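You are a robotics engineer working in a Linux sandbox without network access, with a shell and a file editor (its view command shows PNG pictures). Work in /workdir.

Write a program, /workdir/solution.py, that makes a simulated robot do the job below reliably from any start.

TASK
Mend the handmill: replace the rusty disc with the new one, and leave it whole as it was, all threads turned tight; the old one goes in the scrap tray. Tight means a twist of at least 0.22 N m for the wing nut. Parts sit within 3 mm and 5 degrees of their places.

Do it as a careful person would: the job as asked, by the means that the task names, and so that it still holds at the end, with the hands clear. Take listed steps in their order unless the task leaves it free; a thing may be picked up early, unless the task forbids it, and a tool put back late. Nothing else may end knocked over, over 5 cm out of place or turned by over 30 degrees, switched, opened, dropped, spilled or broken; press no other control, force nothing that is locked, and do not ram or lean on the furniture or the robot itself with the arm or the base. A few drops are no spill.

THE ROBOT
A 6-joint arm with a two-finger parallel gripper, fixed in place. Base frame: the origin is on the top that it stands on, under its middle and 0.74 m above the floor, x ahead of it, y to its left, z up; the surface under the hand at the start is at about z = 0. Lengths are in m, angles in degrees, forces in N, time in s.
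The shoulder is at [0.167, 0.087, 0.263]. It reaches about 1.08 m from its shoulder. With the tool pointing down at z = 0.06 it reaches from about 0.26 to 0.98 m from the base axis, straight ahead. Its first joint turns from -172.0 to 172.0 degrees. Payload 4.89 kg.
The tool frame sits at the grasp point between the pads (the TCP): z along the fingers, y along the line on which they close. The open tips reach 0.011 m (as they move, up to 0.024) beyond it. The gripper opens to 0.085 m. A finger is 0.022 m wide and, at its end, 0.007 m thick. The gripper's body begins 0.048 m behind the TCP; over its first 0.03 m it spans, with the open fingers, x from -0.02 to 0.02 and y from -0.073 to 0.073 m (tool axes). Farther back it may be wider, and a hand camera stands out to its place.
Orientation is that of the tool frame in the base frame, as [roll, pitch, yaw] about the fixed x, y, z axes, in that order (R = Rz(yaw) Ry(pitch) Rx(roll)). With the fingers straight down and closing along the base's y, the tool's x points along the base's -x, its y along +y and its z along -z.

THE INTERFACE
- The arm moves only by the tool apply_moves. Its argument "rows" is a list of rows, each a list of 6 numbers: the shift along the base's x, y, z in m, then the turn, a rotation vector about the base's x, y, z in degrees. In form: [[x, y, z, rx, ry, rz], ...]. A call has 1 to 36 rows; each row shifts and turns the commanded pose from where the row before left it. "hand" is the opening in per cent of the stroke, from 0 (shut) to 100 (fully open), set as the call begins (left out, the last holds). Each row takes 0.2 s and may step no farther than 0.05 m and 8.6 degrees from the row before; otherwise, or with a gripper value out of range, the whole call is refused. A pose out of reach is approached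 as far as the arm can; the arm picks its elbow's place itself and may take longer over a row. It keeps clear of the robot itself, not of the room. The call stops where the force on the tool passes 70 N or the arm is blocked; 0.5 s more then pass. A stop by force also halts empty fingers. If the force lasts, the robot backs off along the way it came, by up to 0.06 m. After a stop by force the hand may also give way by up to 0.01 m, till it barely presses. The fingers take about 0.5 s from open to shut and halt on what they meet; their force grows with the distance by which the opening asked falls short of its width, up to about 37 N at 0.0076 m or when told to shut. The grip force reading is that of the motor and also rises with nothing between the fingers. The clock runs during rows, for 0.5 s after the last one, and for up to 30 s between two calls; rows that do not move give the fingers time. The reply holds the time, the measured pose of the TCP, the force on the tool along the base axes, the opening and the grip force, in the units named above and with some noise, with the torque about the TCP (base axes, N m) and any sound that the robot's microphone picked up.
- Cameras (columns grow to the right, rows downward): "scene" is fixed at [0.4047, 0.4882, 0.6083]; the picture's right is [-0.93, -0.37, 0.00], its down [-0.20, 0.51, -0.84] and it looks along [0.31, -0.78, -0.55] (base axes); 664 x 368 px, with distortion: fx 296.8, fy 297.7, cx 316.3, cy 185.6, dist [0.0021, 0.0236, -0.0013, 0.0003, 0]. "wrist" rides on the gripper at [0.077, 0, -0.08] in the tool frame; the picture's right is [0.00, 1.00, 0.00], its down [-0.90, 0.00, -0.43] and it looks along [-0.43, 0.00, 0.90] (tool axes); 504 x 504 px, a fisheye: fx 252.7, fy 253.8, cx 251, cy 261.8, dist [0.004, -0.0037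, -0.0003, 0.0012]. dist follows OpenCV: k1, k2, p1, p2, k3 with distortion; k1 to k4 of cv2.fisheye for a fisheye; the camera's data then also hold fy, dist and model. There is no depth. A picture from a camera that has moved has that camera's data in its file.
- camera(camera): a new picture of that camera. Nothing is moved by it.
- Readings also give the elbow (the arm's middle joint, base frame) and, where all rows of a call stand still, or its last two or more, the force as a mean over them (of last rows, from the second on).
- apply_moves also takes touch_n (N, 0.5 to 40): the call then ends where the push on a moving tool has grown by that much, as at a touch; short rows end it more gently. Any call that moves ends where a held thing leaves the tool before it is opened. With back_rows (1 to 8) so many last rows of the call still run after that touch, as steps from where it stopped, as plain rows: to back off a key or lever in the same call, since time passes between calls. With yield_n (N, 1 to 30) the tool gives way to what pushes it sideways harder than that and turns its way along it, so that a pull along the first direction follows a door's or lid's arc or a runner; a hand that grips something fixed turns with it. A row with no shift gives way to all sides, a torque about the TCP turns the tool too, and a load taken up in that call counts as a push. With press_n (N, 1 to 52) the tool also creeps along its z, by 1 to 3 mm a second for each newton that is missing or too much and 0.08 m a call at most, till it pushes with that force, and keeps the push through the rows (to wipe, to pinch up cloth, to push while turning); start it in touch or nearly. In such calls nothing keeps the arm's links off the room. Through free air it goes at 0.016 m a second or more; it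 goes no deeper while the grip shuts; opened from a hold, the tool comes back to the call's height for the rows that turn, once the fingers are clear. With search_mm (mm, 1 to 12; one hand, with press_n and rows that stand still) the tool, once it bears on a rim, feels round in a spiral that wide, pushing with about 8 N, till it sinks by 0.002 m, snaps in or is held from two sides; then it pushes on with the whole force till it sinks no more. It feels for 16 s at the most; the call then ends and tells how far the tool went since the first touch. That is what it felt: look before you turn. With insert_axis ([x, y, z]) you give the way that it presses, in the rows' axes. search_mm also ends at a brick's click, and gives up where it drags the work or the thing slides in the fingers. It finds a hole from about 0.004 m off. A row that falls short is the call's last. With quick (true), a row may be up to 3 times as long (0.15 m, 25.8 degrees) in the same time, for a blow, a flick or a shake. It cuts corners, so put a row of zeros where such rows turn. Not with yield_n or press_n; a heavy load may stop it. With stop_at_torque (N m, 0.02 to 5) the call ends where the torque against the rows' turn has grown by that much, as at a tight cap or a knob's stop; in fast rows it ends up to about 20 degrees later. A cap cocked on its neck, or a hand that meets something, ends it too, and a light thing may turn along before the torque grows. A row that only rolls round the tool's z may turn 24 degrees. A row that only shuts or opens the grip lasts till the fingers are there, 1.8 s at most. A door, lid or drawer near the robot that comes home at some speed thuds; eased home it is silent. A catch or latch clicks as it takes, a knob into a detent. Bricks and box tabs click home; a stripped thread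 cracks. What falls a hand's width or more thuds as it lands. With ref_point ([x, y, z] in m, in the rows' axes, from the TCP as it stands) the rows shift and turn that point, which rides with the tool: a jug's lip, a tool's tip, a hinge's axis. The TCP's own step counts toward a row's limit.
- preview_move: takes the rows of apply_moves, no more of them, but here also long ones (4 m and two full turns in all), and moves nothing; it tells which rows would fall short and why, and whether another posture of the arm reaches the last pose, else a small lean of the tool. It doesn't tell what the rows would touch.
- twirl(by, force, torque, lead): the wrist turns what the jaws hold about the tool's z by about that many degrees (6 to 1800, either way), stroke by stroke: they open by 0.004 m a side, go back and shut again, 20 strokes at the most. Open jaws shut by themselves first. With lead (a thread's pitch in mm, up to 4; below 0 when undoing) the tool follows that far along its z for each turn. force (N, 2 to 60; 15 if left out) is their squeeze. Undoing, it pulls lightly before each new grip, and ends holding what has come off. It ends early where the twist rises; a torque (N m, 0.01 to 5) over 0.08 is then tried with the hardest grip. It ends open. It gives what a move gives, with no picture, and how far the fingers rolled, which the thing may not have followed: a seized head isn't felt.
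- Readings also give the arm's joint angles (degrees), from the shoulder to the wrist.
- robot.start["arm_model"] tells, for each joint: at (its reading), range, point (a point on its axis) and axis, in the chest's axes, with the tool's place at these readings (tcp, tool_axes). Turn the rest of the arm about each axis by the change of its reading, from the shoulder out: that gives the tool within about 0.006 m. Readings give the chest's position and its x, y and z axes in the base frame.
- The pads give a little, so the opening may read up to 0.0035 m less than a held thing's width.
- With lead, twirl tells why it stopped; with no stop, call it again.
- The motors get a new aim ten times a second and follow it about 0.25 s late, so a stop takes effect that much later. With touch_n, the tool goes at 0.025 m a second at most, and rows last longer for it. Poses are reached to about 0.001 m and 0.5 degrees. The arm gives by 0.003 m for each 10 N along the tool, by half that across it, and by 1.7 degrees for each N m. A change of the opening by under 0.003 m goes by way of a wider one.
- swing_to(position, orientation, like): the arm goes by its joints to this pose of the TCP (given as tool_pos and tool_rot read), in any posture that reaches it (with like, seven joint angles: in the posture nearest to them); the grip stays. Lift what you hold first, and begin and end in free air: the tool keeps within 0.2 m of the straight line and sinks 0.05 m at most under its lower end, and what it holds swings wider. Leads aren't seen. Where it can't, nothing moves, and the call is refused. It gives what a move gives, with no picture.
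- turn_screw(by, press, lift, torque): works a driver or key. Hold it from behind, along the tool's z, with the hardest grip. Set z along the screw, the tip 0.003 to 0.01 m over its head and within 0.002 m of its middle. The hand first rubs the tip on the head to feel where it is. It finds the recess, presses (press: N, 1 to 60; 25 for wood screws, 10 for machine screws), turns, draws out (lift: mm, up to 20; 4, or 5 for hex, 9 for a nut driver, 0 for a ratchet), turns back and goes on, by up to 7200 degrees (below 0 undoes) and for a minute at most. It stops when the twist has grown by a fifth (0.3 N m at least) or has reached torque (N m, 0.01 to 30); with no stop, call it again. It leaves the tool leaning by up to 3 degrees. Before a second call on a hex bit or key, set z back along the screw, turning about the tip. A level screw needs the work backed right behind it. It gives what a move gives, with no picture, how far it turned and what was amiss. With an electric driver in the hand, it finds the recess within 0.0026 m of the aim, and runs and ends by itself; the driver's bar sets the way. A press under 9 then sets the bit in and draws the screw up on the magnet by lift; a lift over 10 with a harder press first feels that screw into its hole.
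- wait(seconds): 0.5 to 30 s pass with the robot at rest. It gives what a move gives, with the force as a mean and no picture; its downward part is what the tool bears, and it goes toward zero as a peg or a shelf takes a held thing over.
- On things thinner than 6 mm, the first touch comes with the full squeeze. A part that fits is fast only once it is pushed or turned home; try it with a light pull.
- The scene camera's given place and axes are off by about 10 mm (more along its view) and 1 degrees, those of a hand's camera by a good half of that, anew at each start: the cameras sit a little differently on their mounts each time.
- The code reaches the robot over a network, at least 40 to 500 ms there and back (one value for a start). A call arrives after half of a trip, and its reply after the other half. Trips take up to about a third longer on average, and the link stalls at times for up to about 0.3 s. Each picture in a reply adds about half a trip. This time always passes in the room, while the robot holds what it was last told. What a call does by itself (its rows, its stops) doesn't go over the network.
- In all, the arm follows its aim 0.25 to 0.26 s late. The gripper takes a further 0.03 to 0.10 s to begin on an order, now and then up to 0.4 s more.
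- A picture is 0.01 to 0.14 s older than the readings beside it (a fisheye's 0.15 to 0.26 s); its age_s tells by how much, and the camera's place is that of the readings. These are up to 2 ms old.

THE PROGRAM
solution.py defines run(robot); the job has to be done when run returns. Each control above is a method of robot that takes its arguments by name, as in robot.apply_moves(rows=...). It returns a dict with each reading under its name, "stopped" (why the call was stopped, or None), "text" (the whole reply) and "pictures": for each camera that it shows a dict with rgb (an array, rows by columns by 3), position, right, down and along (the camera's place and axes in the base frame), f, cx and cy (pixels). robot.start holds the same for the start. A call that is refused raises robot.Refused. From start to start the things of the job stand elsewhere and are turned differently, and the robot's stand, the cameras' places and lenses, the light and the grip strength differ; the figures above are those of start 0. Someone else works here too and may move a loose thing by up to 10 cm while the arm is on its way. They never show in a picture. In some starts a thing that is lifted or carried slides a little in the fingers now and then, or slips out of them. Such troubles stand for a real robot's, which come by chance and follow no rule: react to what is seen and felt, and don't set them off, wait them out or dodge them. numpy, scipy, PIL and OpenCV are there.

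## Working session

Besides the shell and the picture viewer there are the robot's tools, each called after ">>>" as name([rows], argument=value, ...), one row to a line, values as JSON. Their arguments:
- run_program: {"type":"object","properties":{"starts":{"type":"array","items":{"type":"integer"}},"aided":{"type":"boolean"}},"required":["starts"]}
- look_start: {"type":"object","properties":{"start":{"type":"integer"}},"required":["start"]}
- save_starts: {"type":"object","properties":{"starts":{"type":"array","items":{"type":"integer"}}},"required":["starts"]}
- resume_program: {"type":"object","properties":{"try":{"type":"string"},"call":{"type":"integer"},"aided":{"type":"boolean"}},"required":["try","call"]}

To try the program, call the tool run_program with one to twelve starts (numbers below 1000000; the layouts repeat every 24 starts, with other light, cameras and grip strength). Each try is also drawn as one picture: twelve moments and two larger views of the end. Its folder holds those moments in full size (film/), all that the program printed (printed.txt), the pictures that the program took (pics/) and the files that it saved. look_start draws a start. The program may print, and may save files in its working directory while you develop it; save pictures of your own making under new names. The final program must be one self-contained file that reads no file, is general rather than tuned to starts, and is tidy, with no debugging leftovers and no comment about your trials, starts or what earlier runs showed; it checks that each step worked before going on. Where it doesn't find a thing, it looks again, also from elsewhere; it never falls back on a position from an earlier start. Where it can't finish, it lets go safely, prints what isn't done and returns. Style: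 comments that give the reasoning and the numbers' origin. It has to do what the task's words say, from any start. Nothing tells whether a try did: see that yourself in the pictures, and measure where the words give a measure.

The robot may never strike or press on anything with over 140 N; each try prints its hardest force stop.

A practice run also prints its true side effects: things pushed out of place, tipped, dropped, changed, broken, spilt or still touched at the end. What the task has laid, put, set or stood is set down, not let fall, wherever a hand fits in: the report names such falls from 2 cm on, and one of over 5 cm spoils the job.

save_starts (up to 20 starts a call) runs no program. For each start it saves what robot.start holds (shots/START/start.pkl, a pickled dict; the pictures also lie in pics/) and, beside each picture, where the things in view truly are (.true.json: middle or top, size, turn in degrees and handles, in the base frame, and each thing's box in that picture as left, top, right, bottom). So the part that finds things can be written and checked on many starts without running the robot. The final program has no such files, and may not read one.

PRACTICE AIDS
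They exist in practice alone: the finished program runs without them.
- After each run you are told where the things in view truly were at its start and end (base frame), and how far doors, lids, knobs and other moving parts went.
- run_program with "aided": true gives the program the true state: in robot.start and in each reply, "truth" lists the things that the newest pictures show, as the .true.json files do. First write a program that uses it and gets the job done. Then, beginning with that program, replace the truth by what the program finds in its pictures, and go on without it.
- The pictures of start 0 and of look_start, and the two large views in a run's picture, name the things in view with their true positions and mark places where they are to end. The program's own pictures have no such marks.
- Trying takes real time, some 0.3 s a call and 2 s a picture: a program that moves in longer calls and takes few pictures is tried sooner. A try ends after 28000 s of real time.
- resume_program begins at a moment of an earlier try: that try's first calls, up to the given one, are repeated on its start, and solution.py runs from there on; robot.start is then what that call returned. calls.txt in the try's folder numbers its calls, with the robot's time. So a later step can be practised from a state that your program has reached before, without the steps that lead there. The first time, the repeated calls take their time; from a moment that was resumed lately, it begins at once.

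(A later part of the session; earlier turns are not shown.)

>>> run_program(starts=[0,1,3,10], aided=true)

```text
start 0: the program ran to its end; ended at 1250 s after 756 calls; force stops 0; side effects: none; picture: runs/016_start0/film.png
truly, at the start (base frame, m): handmill body middle [0.326, -0.073, 0.07], turned -172.0 degrees; new disc middle [0.732, 0.078, 0.023], turned 100.0 degrees; mill yoke middle [0.325, -0.064, 0.117], turned -172.0 degrees; wing nut middle [0.388, -0.054, 0.14], turned -172.0 degrees; wing nut middle [0.261, -0.073, 0.14], turned -172.0 degrees; rusty disc middle [0.325, -0.064, 0.099], turned -172.0 degrees; scrap tray top [0.109, -0.283, 0.004], turned -164.0 degrees; mill leaflet middle [0.314, -0.506, 0.133], turned -136.0 degrees
truly, at the end (base frame, m): handmill body middle [0.325, -0.072, 0.07], turned -172.0 degrees; new disc middle [0.323, -0.061, 0.099], turned 98.0 degrees; mill yoke middle [0.324, -0.061, 0.117], turned -172.0 degrees; wing nut middle [0.387, -0.052, 0.14], turned -6.0 degrees; wing nut middle [0.26, -0.071, 0.146], turned -163.0 degrees; rusty disc middle [0.111, -0.298, 0.017], turned 45.0 degrees; mill parts board middle [0.669, 0.076, 0.005], turned -113.0 degrees
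t 1249.4 calls 756

start 1: the program ran to its end; ended at 762 s after 389 calls; force stops 0; side effects: none; picture: runs/016_start1/film.png
truly, at the start (base frame, m): handmill body middle [0.446, -0.07, 0.07], turned -76.0 degrees; new disc middle [0.297, 0.171, 0.023], turned 9.0 degrees; mill yoke middle [0.436, -0.072, 0.117], turned -76.0 degrees; wing nut middle [0.421, -0.01, 0.14], turned -76.0 degrees; wing nut middle [0.451, -0.134, 0.14], turned -76.0 degrees; rusty disc middle [0.436, -0.072, 0.099], turned -76.0 degrees; scrap tray top [0.624, -0.293, 0.004], turned -63.0 degrees; scrap tray middle [0.624, -0.293, 0.014], turned -63.0 degrees
truly, at the end (base frame, m): handmill body middle [0.445, -0.068, 0.07], turned -76.0 degrees; new disc middle [0.435, -0.071, 0.099], turned 13.0 degrees; mill yoke middle [0.434, -0.07, 0.117], turned -76.0 degrees; wing nut middle [0.419, -0.009, 0.14], turned -150.0 degrees; wing nut middle [0.451, -0.133, 0.14], turned 16.0 degrees; rusty disc middle [0.625, -0.293, 0.017], turned -90.0 degrees; scrap tray top [0.624, -0.293, 0.004], turned -63.0 degrees; scrap tray middle [0.624, -0.293, 0.014], turned -63.0 degrees; mill leaflet middle [0.794, -0.006, 0.133], turned -45.0 degrees
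t 761.7 calls 389

start 3: the program ran to its end; ended at 508 s after 280 calls; force stops 0; side effects: none; picture: runs/016_start3/film.png
truly, at the start (base frame, m): handmill body middle [0.275, -0.312, 0.07], turned -92.0 degrees; new disc middle [0.403, -0.05, 0.023], turned -170.0 degrees; mill yoke middle [0.265, -0.312, 0.117], turned -92.0 degrees; wing nut middle [0.268, -0.248, 0.14], turned -92.0 degrees; wing nut middle [0.262, -0.376, 0.14], turned -92.0 degrees; rusty disc middle [0.265, -0.312, 0.099], turned -92.0 degrees; scrap tray top [0.219, -0.594, 0.004], turned -61.0 degrees; scrap tray middle [0.219, -0.594, 0.014], turned -61.0 degrees
truly, at the end (base frame, m): handmill body middle [0.275, -0.311, 0.07], turned -92.0 degrees; new disc middle [0.264, -0.31, 0.099], turned 178.0 degrees; mill yoke middle [0.265, -0.312, 0.117], turned -92.0 degrees; wing nut middle [-0.015, -0.464, 0.012], turned 61.0 degrees; wing nut middle [0.385, -0.524, 0.012], turned 101.0 degrees; rusty disc middle [0.218, -0.596, 0.017], turned -89.0 degrees; scrap tray top [0.219, -0.595, 0.004], turned -61.0 degrees; scrap tray middle [0.219, -0.595, 0.014], turned -61.0 degrees
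Not done: the arm cannot get to where it has to go
t 508.1 calls 280

start 10: the program ran to its end; ended at 350 s after 170 calls; force stops 0; side effects: none; picture: runs/016_start10/film.png
truly, at the start (base frame, m): handmill body middle [0.371, -0.292, 0.07], turned -158.0 degrees; new disc middle [0.669, -0.317, 0.023], turned 24.0 degrees; mill yoke middle [0.367, -0.283, 0.117], turned -158.0 degrees; wing nut middle [0.426, -0.26, 0.14], turned -158.0 degrees; wing nut middle [0.307, -0.307, 0.14], turned -158.0 degrees; rusty disc middle [0.367, -0.283, 0.099], turned -158.0 degrees; scrap tray top [0.116, -0.284, 0.004], turned -165.0 degrees
truly, at the end (base frame, m): handmill body middle [0.37, -0.292, 0.07], turned -159.0 degrees; new disc middle [0.669, -0.317, 0.023], turned 24.0 degrees; mill yoke middle [0.551, -0.512, 0.039], turned -160.0 degrees; wing nut middle [0.621, -0.192, 0.022], turned 40.0 degrees; wing nut middle [0.737, -0.197, 0.022], turned 42.0 degrees; rusty disc middle [0.115, -0.282, 0.017], turned 135.0 degrees; scrap tray top [0.116, -0.284, 0.004], turned -165.0 degrees; scrap tray middle [0.116, -0.284, 0.014], turned -165.0 degrees; mill leaflet middle [0.088, -0.579, 0.133], turned 180.0 degrees
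Not done: the arm cannot get to where it has to go
t 349.5 calls 170
```

```bash
cd /workdir && ls runs | tail -20 && wc -l dev/*.py && cat dev/mk.sh && cat dev/p3.py
```

```text
009_start0
010_start0
011_start1
011_start2
011_start3
011_start4
011_start5
011_start6
011_start7
011_start8
013_start1
013_start10
013_start3
013_start6
014_start6
015_start1
016_start0
016_start1
016_start10
016_start3
    15 dev/L.py
    84 dev/base.py
    77 dev/cal.py
    48 dev/cam.py
    66 dev/dbg.py
     8 dev/mont.py
    11 dev/ov.py
   281 dev/p1.py
   153 dev/p2.py
   178 dev/p3.py
   481 dev/p4.py
    20 dev/slice.py
  1093 dev/sol.py
    28 dev/t1.py
     8 dev/t2.py
    14 dev/t3.py
    27 dev/t4.py
    19 dev/t5.py
    24 dev/t6.py
    12 dev/t7.py
     7 dev/t8.py
    30 dev/tune.py
   145 dev/vis.py
  2829 total
cd /workdir/dev; cat p1.py p2.py p3.py p4.py > sol.py
if [ "$1" = final ]; then cp sol.py ../solution.py; else cat sol.py dbg.py > ../solution.py; fi
python3 -m pyflakes sol.py 2>/dev/null; python3 -c "import ast;ast.parse(open('/workdir/solution.py').read())"


# ---------------------------------------------------------------- the arm

class Stuck(Exception):
    """The job cannot go on."""


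class Slipped(Exception):
    """The held part has left the fingers."""


STILL = [0.0] * 6
DOWN = np.diag([1.0, -1.0, -1.0])
STROKE = 0.085         # of the gripper
WRIST_OFFSET = 0.1333  # the wrist runs this far beside the plane of the first joint
ROLL_LIMIT = 170       # the last joint ends at 175
CRUISE = 0.25          # at this height the camera swings clear over the leaflet


def pointing_down(point, yaw):
    """The tool with its fingers straight down and its camera on the side of yaw."""
    return Pose(point, turn('z', yaw) @ DOWN)


def raised(pose, dz):
    return Pose(pose.t + dz * UP, pose.R)


def at_least(pose, z):
    return raised(pose, max(0, z - pose.t[2]))


def row(a, b):
    return np.r_[b.t - a.t, Rot.from_matrix(b.R @ a.R.T).as_rotvec(degrees=True)]


def roll_rows(angle, step=23):
    """Rows that roll the downward tool clockwise, which is the way to tighten."""
    count = int(abs(angle) / step) + 1
    return [[0, 0, 0, 0, 0, -angle / count]] * count


def opening(gap):
    return float(np.clip(100 * gap / STROKE, 0, 100))


class Arm:
    """Moves are planned from the commanded pose, aim: each call lands some 0.5 mm off it, at random."""

    def __init__(self, robot):
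        self.robot = robot
        self.axis = np.array(robot.start['arm_model']['point'][0][:2])
        self.width = None  # of what the fingers hold
        self.wary = 0.0    # added room for the elbow, once it has met something
        self.read(robot.start)
        self.aim = self.tool

    def read(self, reply):
        self.tool = Pose(reply['tool_pos'], turn('xyz', reply['tool_rot']))
        self.gap = reply['finger_gap']
        self.force = np.array(reply.get('mean force', reply['force']))
        self.twist = reply['wrist_torque'][2]

    def outward(self, point):
        return heading(bearing(point[:2] - self.axis))

    def swing(self, point):
        """The first joint's angle with the tool straight over a point."""
        beside = np.arcsin(min(1, WRIST_OFFSET / apart(point, self.axis)))
        return bearing(self.outward(point)) - np.degrees(beside)

    def roll(self, pose):
        """The last joint's angle at a pose of the tool."""
        return wrap(self.swing(pose.t) + 180 - pose.yaw)

    def rolled(self, point, roll):
        return pointing_down(point, self.swing(point) + 180 - roll)

    def wide(self, pose):
        """The pose pushed outward till the upper arm leans back by 15 degrees at most.

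        The elbow then sweeps no wider than the robot's own foot, so walls behind are safe.
        """
        least = np.interp(pose.t[2], (0.14, 0.2, 0.25, 0.33, 0.4), (0.3, 0.335, 0.365, 0.39, 0.405))
        push = max(0, least + self.wary - apart(pose.t, self.axis))
        return Pose(pose.t + push * self.outward(pose.t), pose.R)

    def path(self, poses, step=0.04, angle=8.0):
        """Rows through the poses that go round the base and never wind the wrist past its end."""
        rows, here = [], self.aim
        for a, b in zip([here, *poses], poses):
            spin = self.swing(b.t) - self.swing(a.t) - self.roll(b) + self.roll(a)
            ends = np.array([[apart(p.t, self.axis), bearing(self.outward(p.t)), p.t[2], yaw,
                              *Rot.from_matrix(pointing_down(p.t, p.yaw).R.T @ p.R).as_rotvec(degrees=True)]
                             for p, yaw in ((a, a.yaw), (b, a.yaw + spin))])
            change = ends[1] - ends[0]
            length = np.linalg.norm(change[:3] * [1, np.radians(ends[:, 0].max()), 1])
            count = int(np.ceil(max(length / step, (abs(spin) + np.linalg.norm(change[4:])) / angle) - 1e-6))
            for r, side, z, yaw, *lean in np.linspace(*ends, count + 1)[1:]:
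                there = pointing_down(np.r_[self.axis, z] + r * heading(side), yaw)
                there = there * Pose(R=Rot.from_rotvec(lean, degrees=True).as_matrix())
                rows.append(row(here, there))
                here = there
        return rows

    def route(self, goal, clear):
        """Waypoints up, across and down; clear gives the tool's safe height over a point."""
        ends = [self.aim, goal]
        if apart(self.aim.t, goal.t) < 0.15 and abs(self.roll(goal) - self.roll(self.aim)) < 50:
            height = max(clear(p.t) for p in ends)
            return [at_least(p, height) for p in ends] + [goal]
        low, high = [at_least(p, clear(p.t)) for p in ends], [self.wide(at_least(p, CRUISE)) for p in ends]
        return [low[0], *high, low[1], goal]

    def reaches(self, goal):
        """Whether the arm can come down on a pose."""
        way = [self.wide(at_least(p, CRUISE)) for p in (self.aim, goal)] + [raised(goal, 0.04), goal]
        rows = np.array(self.path(way, 0.3, 60))
        return 'would fall short' not in self.robot.preview_move(rows=rows.tolist())

    def do(self, rows, **options):
        """Run rows. Returns why they were stopped, if they were."""
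        for first in range(0, len(rows), 36):
            batch = np.array(rows[first:first + 36], float)
            reply = self.robot.apply_moves(rows=batch.tolist(), **options)
            self.read(reply)
            for step in batch:
                self.aim = Pose(self.aim.t + step[:3], Rot.from_rotvec(step[3:], degrees=True).as_matrix() @ self.aim.R)
            miss = abs(row(self.aim, self.tool))
            if reply['stopped'] or 'press_n' in options or miss[:3].max() > 0.008 or miss[3:].max() > 3:
                self.aim = self.tool
            if self.width and self.gap < self.width - 0.004:
                self.width = None
                raise Slipped
            if reply['stopped']:
                return reply['stopped']
        return None

    def travel(self, goal, clear, **options):
        for _ in range(3):
            stopped = self.do(self.path(self.route(goal, clear)) + [STILL], **options)
            if not stopped and np.linalg.norm(self.tool.t - goal.t) < 0.008:
                self.aim = Pose(0.75 * self.aim.t + 0.25 * self.tool.t, self.aim.R)  # errors don't pile up
                return
            if stopped and 'held thing' not in stopped:  # never push on: ease off and leave more room
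                self.wary += 0.03
                if self.wary > 0.07 or self.shift(0.03 * self.outward(self.tool.t) + 0.01 * UP, 0.01, touch_n=15):
                    break
        raise Stuck('the arm cannot get to where it has to go')

    def shift(self, vector, step=0.02, still=0, **options):
        count = int(np.linalg.norm(vector) / step) + 1
        return self.do([[*(np.array(vector) / count), 0, 0, 0]] * count + [STILL] * still, **options)

    def feel_down(self, distance, force=3, step=0.004):
        """Go down till the tool touches; tells whether it did."""
        start = self.aim
        touched = bool(self.shift(-distance * UP, step, touch_n=force))
        if touched:
            self.aim = raised(start, self.tool.t[2] - start.t[2])
        return touched

    def weigh(self):
        self.do([STILL] * 3)
        return self.force

    def open(self, gap, rows=()):
        self.width = None
        self.do([STILL] * (3 if len(rows) else 1) + list(rows), hand=opening(gap))

    def grip(self, width):
        """Close on something of a known width, with the full squeeze; tells whether it is there."""
        self.do([STILL] * 3, hand=opening(width - 0.012))
        if self.gap > width + 0.003:  # the fingers may be slow to start
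            self.do([STILL] * 2)
        self.width = width if abs(self.gap - width) < 0.003 else None
        return bool(self.width)
```

```bash
cd /workdir && cat dev/p4.py
```

```text
# ---------------------------------------------------------------- the job

TRIES = 6
PITCH = 0.00125   # M8
TIGHT = 0.36      # N m: the 0.22 asked for, with room for the noise of the reading
NUT_FREE = 0.136  # height of a nut's foot where its thread begins
MILL_CUES = [(steel, WHOLE_MILL), (rust, [(DISC, DISC_SEAT)])]


class Part:
    """A loose part: how it looks, how it is held and where it was last seen."""

    def __init__(self, name, solids, colour, cell, width, hold, period):
        self.name, self.solids, self.colour, self.cell = name, solids, colour, cell
        self.width = width    # between the fingers, which close along the part's x
        self.hold = hold      # of the tool point over its foot: the tips just clear what is below
        self.period = period  # the turn after which it looks the same
        self.seat = None      # its pose in the mill's frame, while it is on the mill
        self.pose = None      # its pose in the room otherwise
        self.leads = []       # more places to look, after it has slipped

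    def grips(self):
        """The tool poses, in the part's frame, in which it can be held; leaning ones reach nearer."""
        return [pointing_down((self.hold + 0.0025 * (lean != 0)) * UP, 90 + yaw)
                * Pose((0, 0, 0.015)) * Pose(R=turn('y', lean)) * Pose((0, 0, -0.015))
                for yaw in range(0, 360, self.period) for lean in (0, -15, 15)]


class Job:
    def __init__(self, robot):
        self.robot, self.arm = robot, Arm(robot)
        self.fix = np.zeros(6)
        self.mill = self.tray = None
        self.nuts = [Part('wing nut', NUT, steel, 0.0012, 0.042, 0.0255, 180) for _ in NUT_SEATS]
        self.yoke = Part('yoke', YOKE, steel, 0.002, 0.008, 0.085, 180)
        self.old = Part('rusty disc', DISC, rust, 0.002, 0.032, 0.034, 45)
        self.new = Part('new disc', DISC, steel, 0.002, 0.032, 0.034, 45)
        self.parts = [self.new, self.old, self.yoke, *self.nuts]
        for part, seat in zip(self.parts[1:], [DISC_SEAT, YOKE_SEAT, *NUT_SEATS]):
            part.seat = seat
        self.held = Pose()  # the held part's pose in the tool's frame

    # ---- getting about

    def clear(self, point):
        """The tool's safe height: over the mill's 0.152, else over the parked yoke's 0.088."""
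        hang = max(0.025, self.held.t[2] if self.arm.width else 0)
        return hang + (0.1 if self.mill and apart(point, self.mill.t) > 0.28 else 0.17)

    def go(self, pose, **options):
        self.arm.travel(pose, self.clear, **options)

    def awkward(self, pose):
        """A cost for a tool pose: too near something tall or the wrist's end, leaning, far to roll."""
        hand = pose([(0.11, 0, -0.08), (0, -0.075, -0.06), (0, 0.075, -0.06), (-0.05, 0, -0.08)])
        cells = (hand[:, 1::-1] - self.map[0, 0, 1::-1]) / 0.005
        room = ndimage.map_coordinates(self.clearance, cells.T, order=1)
        cost = np.maximum(0.05 - room, 0)[hand[:, 2] < 0.29].sum()
        cost += np.maximum(0.13 - apart(hand, self.mill.t), 0)[hand[:, 2] < 0.17].sum()
        cost += max(0.19 - apart(hand[0], self.arm.axis), 0) + 0.005 * (180 - pose.tilt)
        roll = self.arm.roll(pose)
        return cost + (abs(roll) > ROLL_LIMIT) + 2e-5 * abs(roll - self.arm.roll(self.arm.aim))

    def best(self, poses, extra=lambda pose: 0):
        """The least awkward of some tool poses that the arm can reach."""
        for pose in sorted(poses, key=lambda pose: self.awkward(pose) + extra(pose)):
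            if abs(self.arm.roll(pose)) < ROLL_LIMIT + 3 and self.arm.reaches(pose):
                return pose
        raise Stuck('a place is out of reach')

    # ---- looking

    def picture(self):
        view = View(self.robot.camera(camera='wrist')['pictures']['wrist'], self.fix)
        view.hand = [(fingers(self.arm.gap), self.arm.tool)]
        return view

    def look_from(self, pose):
        self.go(pose)
        return self.picture()

    def look_round(self, centre, height, rolls=(-130, -45, 45, 130)):
        """Pictures to all sides from over a place."""
        point = self.arm.wide(Pose(np.r_[centre[:2], height])).t
        rolls = sorted(rolls, reverse=bool(self.arm.roll(self.arm.aim) > 0))
        return [self.look_from(self.arm.rolled(point, roll)) for roll in rolls]

    def look_at(self, target, height, sides=(-0.04, 0.04)):
        """Pictures from either side of a target, with the camera as nearly over it as may be."""
        def cost(pose):
            return self.awkward(pose) + max(abs(pose.inv()(target)[0] - 0.065) - 0.025, 0)

        above = [self.arm.rolled(np.r_[target[:2], height], roll) for roll in range(-150, 151, 30)]
        options = [[self.arm.wide(pose * Pose((-0.06, side, 0))) for side in sides] for pose in above]
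        poses = min(options, key=lambda poses: max(map(cost, poses)))
        return [self.look_from(pose) for pose in sorted(poses, key=lambda pose: apart(pose.t, self.arm.aim.t))]

    def assembly(self, without=None):
        """The mill with what is on it now, in its own frame."""
        return [(BODY, Pose())] + [(DULL_DISC if part is self.old else part.solids, part.seat)
                                   for part in self.parts if part.seat and part is not without]

    def lying_about(self, but):
        return [part for part in self.parts if part.pose and not part.seat and part is not but]

    def surroundings(self, part):
        """What may hide a part or stand behind it."""
        loose = [(other.solids, other.pose) for other in self.lying_about(part) if other is not self.old]
        return loose + [(solids, self.mill * seat) for solids, seat in self.assembly(part)]

    def find_mill(self):
        """The mill is steel around a patch of rust. Any one picture may show it, to about 3 cm."""
        views = [View(picture) for picture in self.robot.start['pictures'].values()]
        for centre in (self.arm.tool.t, (0.42, 0), (0.35, 0.25), (0.35, -0.25), None):
            found = [spot([view], MILL_CUES, (0.35, 0, 0), 0.6, 0.006, range(0, 360, 10))[0] for view in views]
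            score, pose = max(found, key=lambda pair: pair[0])
            if score > 0.32:  # the mill scores about 0.5, anything else in the room about 0.2
                return pose
            if centre is not None:
                views = self.look_round(centre, 0.36)
        raise Stuck('the mill is nowhere to be seen')

    def survey(self):
        """Calibrate the wrist camera and find the mill, the new disc, the tray and free places."""
        self.arm.open(STROKE)
        centre = self.find_mill().t
        views = self.look_round(centre, 0.33)
        self.mill = spot(views, MILL_CUES, centre, 0.15, 0.004, range(0, 360, 6))[0][1]
        # Views from other places and heights pin down what rolling alone leaves open.
        for x, height, rolls in ((0.12, 0.3, (-100, 100)), (-0.2, 0.27, (-120, 0, 120))):
            views += self.look_round(self.mill((x, -0.03, 0)), height, rolls)
        self.fix, support = calibrate(views, self.mill.t)
        if support < 60:
            raise Stuck('the table shows too little grain to calibrate the camera')
        self.map_table(views)
        self.tray = spot(views, [(red, [(TRAY, Pose())])], self.mill.t, 0.6, 0.005, range(0, 180, 10))[0][1]
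        self.new.pose = spot(views, [(steel, [(DISC, Pose())])], self.mill.t + 0.005 * UP, 0.6, 0.004)[0][1]

    def map_table(self, views):
        """Map the level places, on the parts board and the bare table, and what stands tall."""
        self.map = grid(self.mill.t, 0.7, 0.005)
        bare = ndimage.binary_closing(plan(views, table_wood, self.map) > 0.1, iterations=3)
        score, board = spot(views, [(board_wood, [(BOARD, Pose())])], self.mill((-0.4, 0, 0)),
                            0.3, 0.006, range(0, 180, 4))[0]
        on_board = (abs(board.inv()(self.map)[..., :2]) < (0.125, 0.145)).all(2) & (score > 0.55)
        self.floor = 0.01 * on_board
        self.flat = 0.005 * np.maximum(*map(ndimage.distance_transform_edt, (bare & ~on_board, on_board)))
        # Walls, leaflet and the robot's foot are grey and wide; what wasn't seen counts as tall.
        grey = (plan(views, steel, self.map) >= 0) & (apart(self.map, self.mill.t) > 0.14)
        self.clearance = 0.005 * ndimage.distance_transform_edt(~ndimage.binary_opening(grey, np.ones((21, 21))))

    def locate_mill(self):
        """The mill stands loose, so it is measured again before each piece of work on it."""
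        for height in (0.22, 0.26, 0.3):
            views, parts = self.look_at(self.mill.t + 0.1 * UP, height), self.assembly()
            pose, share = fit(views, parts, self.mill, (5, 5, 0, 0, 0, 3))
            if share < 0.5:
                guess = spot(views, [(steel, parts)], self.mill.t, 0.13, 0.003, self.mill.yaw + np.arange(-45, 46, 3))[0][1]
                pose, share = max((pose, share), fit(views, parts, guess, (5, 5, 0, 0, 0, 3)), key=lambda pair: pair[1])
            if share > 0.4:
                moved, self.mill = apart(pose.t, self.mill.t), pose
                if moved < 0.03:
                    return views
        raise Stuck('the mill cannot be made out')

    def locate_tray(self):
        for height in (CRUISE, 0.3, 0.36):
            views = self.look_at(self.tray.t, height, (0,)) if height < 0.36 else self.look_round(self.mill.t, height)
            score, pose = spot(views, [(red, [(TRAY, Pose())])], self.tray.t, 0.2, 0.003, range(0, 180, 5))[0]
            if score > 0.5:
                moved, self.tray = apart(pose.t, self.tray.t), pose
                if moved < 0.04:
                    return
        raise Stuck('the scrap tray cannot be found')

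    def make_out(self, part, views, guess):
        """Refine a guess at a part. Rust shows no sharp outline, so it is matched by area."""
        if part is self.old:
            found = [spot(views, [(rust, [(DISC, Pose())])], guess.t + dz * UP, 0.012, 0.001)[0]
                     for dz in (-0.005, 0, 0.005, 0.01, 0.015)]
            return max(found, key=lambda pair: pair[0])[::-1]
        lean = 8 if part is self.new else 2
        pose, share = fit(views, [(part.solids, Pose())], guess, (4, 4, 6, lean, lean, 6), self.surroundings(part))
        if pose.tilt < 5:  # within the error of the fit, so it stands flat
            pose, share = fit(views, [(part.solids, Pose())], level(pose.t, pose.yaw), (2, 2, 3, 0, 0, 3),
                              self.surroundings(part), reaches=(3, 2))
        return (along_ribs(views, pose) if part is self.new else pose), share

    def locate(self, part):
        """Find a loose part: where it was, else nearby, else by looking round from higher up."""
        cues, yaws = [(part.colour, [(part.solids, Pose())])], range(0, 180, 6) if part.period == 180 else (0,)
        leads, part.leads = part.leads + [part.pose], []
        centres = [part.pose.t, self.mill.t]
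        for _ in range(2 * TRIES):
            if not leads and centres:
                views = self.look_round(centres.pop(0), 0.3)
                found = spot(views, cues, np.r_[self.arm.tool.t[:2], 0.005], 0.45, 1.5 * part.cell, yaws, 8)
                leads = [pose for score, pose in found if score > 0.3 and self.unclaimed(part, pose)][:3]
            if not leads:
                continue
            lead = leads.pop(0)
            views = self.look_at(lead.t, self.clear(lead.t) + part.hold / 4)
            found = spot(views, cues, lead.t, 0.13, part.cell, yaws, 3)
            for guess in [lead] * bool(lead.t[2] > 0.05) + [pose for score, pose in found if score > 0.3]:
                pose, share = self.make_out(part, views, guess)
                if share > 0.55 and self.unclaimed(part, pose):
                    if apart(pose.t, lead.t) < 0.03:
                        part.pose = pose
                        return
                    leads.insert(0, pose)  # it has moved: look again from over it
                    break
        raise Stuck(f'the {part.name} cannot be found')

    def unclaimed(self, part, pose):
        """Whether a find is within reach and not one of the other parts."""
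        others = [other.pose.t for other in self.lying_about(part)]
        return 0.2 < apart(pose.t, self.arm.axis) < 0.9 and all(apart(pose.t, t) > 0.03 for t in others)

    # ---- picking up and setting down

    def take(self, part, pose):
        """Grip a part at pose and lift it clear; tells whether the fingers have it."""
        arm = self.arm
        goal = self.best([pose * grip for grip in part.grips()])
        self.go(raised(goal, 0.03), hand=opening(part.width + 0.018))
        if arm.feel_down(0.03, 5, 0.005) or not arm.grip(part.width):
            arm.open(part.width + 0.018)
            arm.shift(0.04 * UP)
            return False
        self.held = arm.tool.inv() * pose
        self.held = Pose(self.held.t * (1, 0, 1), goal.R.T @ pose.R)  # the fingers centre and square it
        part.seat, part.pose = None, pose
        arm.shift((0.072 if part is self.yoke else 0.03) * UP, 0.008)
        return True

    def sits_well(self, part):
        """See how the part sits in the fingers; tells whether that is still as it was gripped."""
        if part is self.old:
            return True
        view, tool = self.picture(), self.arm.tool
        tries = [fit([view], [(part.solids, Pose())], raised(tool * self.held, -drop), (2, 0.5, 4, 0.5, 4, 0.3),
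                     self.surroundings(part), tool.R, (8, 4, 2)) for drop in (0, 0.005, 0.01)]
        pose, share = max(tries, key=lambda pair: pair[1])
        change = (tool * self.held).inv() * pose
        self.change = change, share
        if share < 0.5 or (np.linalg.norm(change.t) < 0.0035 and change.tilt < 5):
            return True
        self.held = tool.inv() * pose
        return False

    def free_place(self, part):
        """A level place for a part, clear of the others and of all that is tall, best on the board."""
        size = {self.yoke: 0.085, self.new: 0.055}.get(part, 0.035)
        reach, to_mill = apart(self.map, self.arm.axis), apart(self.map, self.mill.t)
        lacks = [3 * (size + 0.01 - self.flat), 0.14 - self.clearance, 0.21 + size - to_mill,
                 3 * (0.33 - reach), reach - 0.72, size + 0.13 - apart(self.map, self.tray.t)]
        for other in self.lying_about(part):
            lacks.append(size + {self.yoke: 0.15, self.new: 0.1}.get(other, 0.08) - apart(self.map, other.pose.t))
        cost = np.maximum(lacks, 0).sum(0) + 0.02 * to_mill - 0.3 * self.floor
        y, x = np.unravel_index(cost.argmin(), cost.shape)
        return self.map[y, x] + self.floor[y, x] * UP

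    def set_down(self, part, goal, floor):
        """Lower the held part from over the tool pose goal till it rests, then let go."""
        arm = self.arm
        self.go(raised(goal, 0.022))
        if not arm.feel_down(0.045):
            raise Stuck(f'nothing bears the {part.name}')
        rest = arm.tool * self.held
        part.pose = level(np.r_[rest.t[:2], floor], rest.yaw)
        arm.open(part.width + 0.016)
        arm.shift(0.045 * UP)

    def park(self, part):
        self.sits_well(part)
        place = self.free_place(part)
        goal = self.best([level(place, yaw) * self.held.inv() for yaw in range(0, 360, 20)])
        self.set_down(part, goal, place[2])
        return True

    def scrap(self, part):
        """Lay the rusty disc in the tray, off centre or leaning if the middle is out of reach."""
        self.locate_tray()
        out = self.arm.outward(self.tray.t)
        leans = [Rot.from_rotvec(angle * np.cross(UP, out), degrees=True).as_matrix() for angle in (0, 8)]
        places = [Pose(self.tray.t + 0.004 * UP + off * out, R) for R in leans for off in (0, 0.016)]
        goal = self.best([place * level((0, 0, 0), yaw) * self.held.inv() for place in places for yaw in range(0, 360, 45)],
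                         lambda pose: apart(pose.t, self.tray.t))
        self.set_down(part, goal, 0.004)
        self.locate(part)
        return bool((abs(self.tray.inv()(part.pose.t)) < (0.04, 0.03, 0.012)).all())

    def move(self, part, put):
        """Fetch a part from wherever it is and put it; if it slips or doesn't take, begin again."""
        for _ in range(TRIES):
            try:
                if self.fetch(part) and put(part):
                    return
            except Slipped:
                self.lose(part)
        raise Stuck(f'the {part.name} would not go where it should')

    def fetch(self, part):
        if not part.seat:
            self.locate(part)
            return self.take(part, part.pose)
        self.locate_mill()
        return self.unscrew(part) if part in self.nuts else self.take(part, self.mill * part.seat)

    def lose(self, part):
        """A slip is noticed late, so the part lies somewhere between its last place and the hand."""
        self.arm.open(part.width + 0.018)
        below = self.arm.tool * self.held
        part.leads = [part.pose, level(np.r_[(part.pose.t + below.t)[:2] / 2, 0.005], below.yaw)]
        part.seat, part.pose = None, level(np.r_[below.t[:2], 0.005], below.yaw)

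    # ---- the wing nuts

    def roll_range(self, point):
        """The widest range of rolls open at a point, and how much higher the hand must stay there."""
        arm = self.arm
        if apart(point, arm.axis) > 0.28:  # farther out the camera cannot meet the shoulder
            return -ROLL_LIMIT, ROLL_LIMIT, 0
        for rise in np.arange(0, 0.013, 0.002):
            if not any(arm.reaches(arm.rolled(point + (rise - 0.001) * UP, roll)) for roll in (-120, 120)):
                continue
            rolls = np.arange(-ROLL_LIMIT, ROLL_LIMIT + 1, 10)
            labels, count = ndimage.label([arm.reaches(arm.rolled(point + rise * UP, roll)) for roll in rolls])
            span = max((rolls[labels == k + 1] for k in range(count)), key=len, default=[0])
            if np.ptp(span) >= 110:
                return int(span[0]) + 3, int(span[-1]) - 3, rise
        raise Stuck('the hand cannot turn over a wing nut')

    def regrip(self, foot, wings, span, way):
        """Grip the nut on its stud afresh, as far back as can be for turning that way (1 tightens).

        wings is its yaw. Where the wrist has less than half a turn, tips and flats take turns.
        Returns the angle through which it can then be turned.
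        """
        arm, nut = self.arm, self.nuts[0]
        period = 180 if span[1] - span[0] >= 190 else 90
        back, end = span[:2][::way]
        on_tips = arm.roll(pointing_down(foot, wings + 90))
        roll = back + way * ((way * (on_tips - back) + 2) % period - 2)
        tips = abs(wrap(roll - on_tips, 180)) < 45
        goal = arm.rolled(foot + (nut.hold if tips else 0.038) * UP, roll)  # the flats begin over the hub
        goal = at_least(goal, NUT_SEATS[0].t[2] + nut.hold + span[2])
        if apart(arm.tool.t, foot) < 0.005:
            arm.open(0.056, [[*(goal.t - arm.aim.t), 0, 0, 0]] + roll_rows(roll - arm.roll(arm.aim)))
        else:
            self.go(raised(goal, 0.03), hand=opening(0.058))
            if arm.feel_down(0.03, 5, 0.005):
                return 0
        return min(period, way * (end - roll)) if arm.grip(nut.width if tips else 0.005) else 0

    def nut_on(self, nut):
        """The nut on its stud as the camera sees it, or None."""
        stud = self.mill(nut.seat.t)
        views, others = self.look_at(stud, 0.225), self.surroundings(nut)
        tries = [fit(views, [(NUT, Pose())], level(stud, self.mill.yaw + yaw), (1.5, 1.5, 3, 0, 0, 12), others,
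                     reaches=(6, 3, 2)) for yaw in range(0, 180, 15)]
        pose, share = max(tries, key=lambda pair: pair[1])
        self.shares = [round(s, 2) for _, s in tries]
        return pose if share > 0.45 else None

    def unscrew(self, nut):
        """Turn a nut off its stud and lift it clear; tells whether the hand has it."""
        arm = self.arm
        pose = self.nut_on(nut)
        if pose is None:
            return False
        foot, wings = self.mill(nut.seat.t), pose.yaw
        span = self.roll_range(np.r_[foot[:2], NUT_SEATS[0].t[2] + nut.hold])
        empty, turned = arm.weigh(), 0
        while turned < 3600:
            stroke = self.regrip(foot, wings, span, -1)
            if not stroke:
                arm.open(0.058)
                arm.shift(0.04 * UP)
                return False
            grip, before = arm.aim.t[2] - foot[2], arm.tool.yaw
            # As long as the thread holds, a pull of a few mm loads the arm by some 5 N.
            arm.do(roll_rows(-stroke) + [[0, 0, 0.0025, 0, 0, 0]] + [STILL] * 3)
            wings, turned = wings + wrap(arm.tool.yaw - before), turned + stroke
            foot[:2] += 0.4 * (arm.tool.t + 0.00015 * (arm.force - empty) - foot)[:2]
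            foot[2] = min(foot[2] + PITCH * stroke / 360, NUT_FREE)
            nut.seat = self.mill.inv() * level(foot, wings)
            if arm.force[2] - empty[2] > -1.5:
                arm.shift(0.0025 * UP, still=3)
                if arm.force[2] - empty[2] > -1.5:
                    self.held = pointing_down(grip * UP, 90 * round(wrap(arm.tool.yaw - wings) / 90)).inv()
                    nut.seat, nut.pose = None, level(foot, wings)
                    arm.shift(0.02 * UP, 0.005)
                    return True
        raise Stuck('a wing nut does not come off')

    def screw_on(self, nut):
        arm, seat = self.arm, NUT_SEATS[self.nuts.index(nut)]
        foot = np.r_[self.mill(seat.t)[:2], NUT_FREE]
        span = self.roll_range(np.r_[foot[:2], seat.t[2] + nut.hold])
        goal = arm.rolled(foot + nut.hold * UP, span[0])
        goal = Pose(goal.t + foot - (goal * self.held).t, goal.R)
        self.go(raised(goal, 0.022))
        if not self.sits_well(nut) or self.held.tilt < 176:
            return not self.park(nut)
        empty = arm.weigh()
        arm.feel_down(0.028, 3, 0.003)
        if arm.tool.t[2] > goal.t[2] + 0.003:
            arm.do([STILL] * 3, press_n=8, search_mm=3)
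        arm.do(roll_rows(span[1] - span[0], 15), press_n=5, stop_at_torque=0.15)
        arm.weigh()
        arm.shift(0.004 * UP, still=3)
        nut.seat = seat
        wings, turned = arm.tool.yaw + 90, span[1] - span[0]
        foot[2] -= PITCH * turned / 360
        while turned < 3600:
            stroke = self.regrip(foot, wings, span, 1)
            before = arm.tool.yaw
            stopped = arm.do(roll_rows(stroke, 23 if turned < 1600 else 6) + [STILL] * 2, stop_at_torque=0.12)
            wings, turned = wings + wrap(arm.tool.yaw - before), turned + max(stroke, 30)
            foot[:2] += 0.4 * (arm.tool.t + 0.00015 * (arm.force - empty) - foot)[:2]
            foot[2] = max(foot[2] - PITCH * stroke / 360, seat.t[2])
            if stopped:
                for _ in range(20):
                    arm.do(roll_rows(1.9, 2) + [STILL])
                    if abs(arm.twist) > TIGHT:
                        break
                break
        nut.seat = level(seat.t, arm.tool.yaw + 90 - self.mill.yaw)
        arm.open(0.056)
        arm.shift(0.04 * UP)
        return True

    # ---- yoke and disc

    def fit_part(self, part):
        arm = self.arm
        seat, depth = (YOKE_SEAT, 0.066) if part is self.yoke else (DISC_SEAT, 0.018)
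        goals = [self.mill * seat * level((0, 0, 0), yaw) * self.held.inv() for yaw in range(0, 360, part.period)]
        goal = self.best(goals)
        self.go(raised(goal, depth + 0.014))
        if not self.sits_well(part):
            return not self.park(part)
        for attempt in range(3):
            arm.weigh()
            arm.feel_down(arm.aim.t[2] - goal.t[2] + 0.006, 4, 0.003)
            arm.weigh()
            if arm.tool.t[2] < goal.t[2] + 0.004:
                break
            if part is self.new and attempt == 0:
                arm.shift(0.006 * UP)
                goal = min([g for g in goals if abs(abs(arm.roll(g) - arm.roll(goal)) - 45) < 5], key=self.awkward)
                arm.do(arm.path([raised(goal, depth + 0.005)]))
                continue
            arm.do([STILL] * 3, press_n=8, search_mm=3)
            arm.feel_down(depth, 4, 0.003)
            break
        part.seat = seat
        arm.open(part.width + 0.016)
        arm.shift(0.04 * UP)
        return True

    def mend(self):
        self.survey()
        for part in (*self.nuts, self.yoke):
            self.move(part, self.park)
        self.move(self.old, self.scrap)
        for part, put in zip((self.new, self.yoke, *self.nuts), (self.fit_part,) * 2 + (self.screw_on,) * 2):
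            self.locate_mill()
            self.move(part, put)
        self.locate_mill()


def run(robot):
    job = Job(robot)
    try:
        job.mend()
    except Stuck as reason:
        print('Not done:', reason)
```

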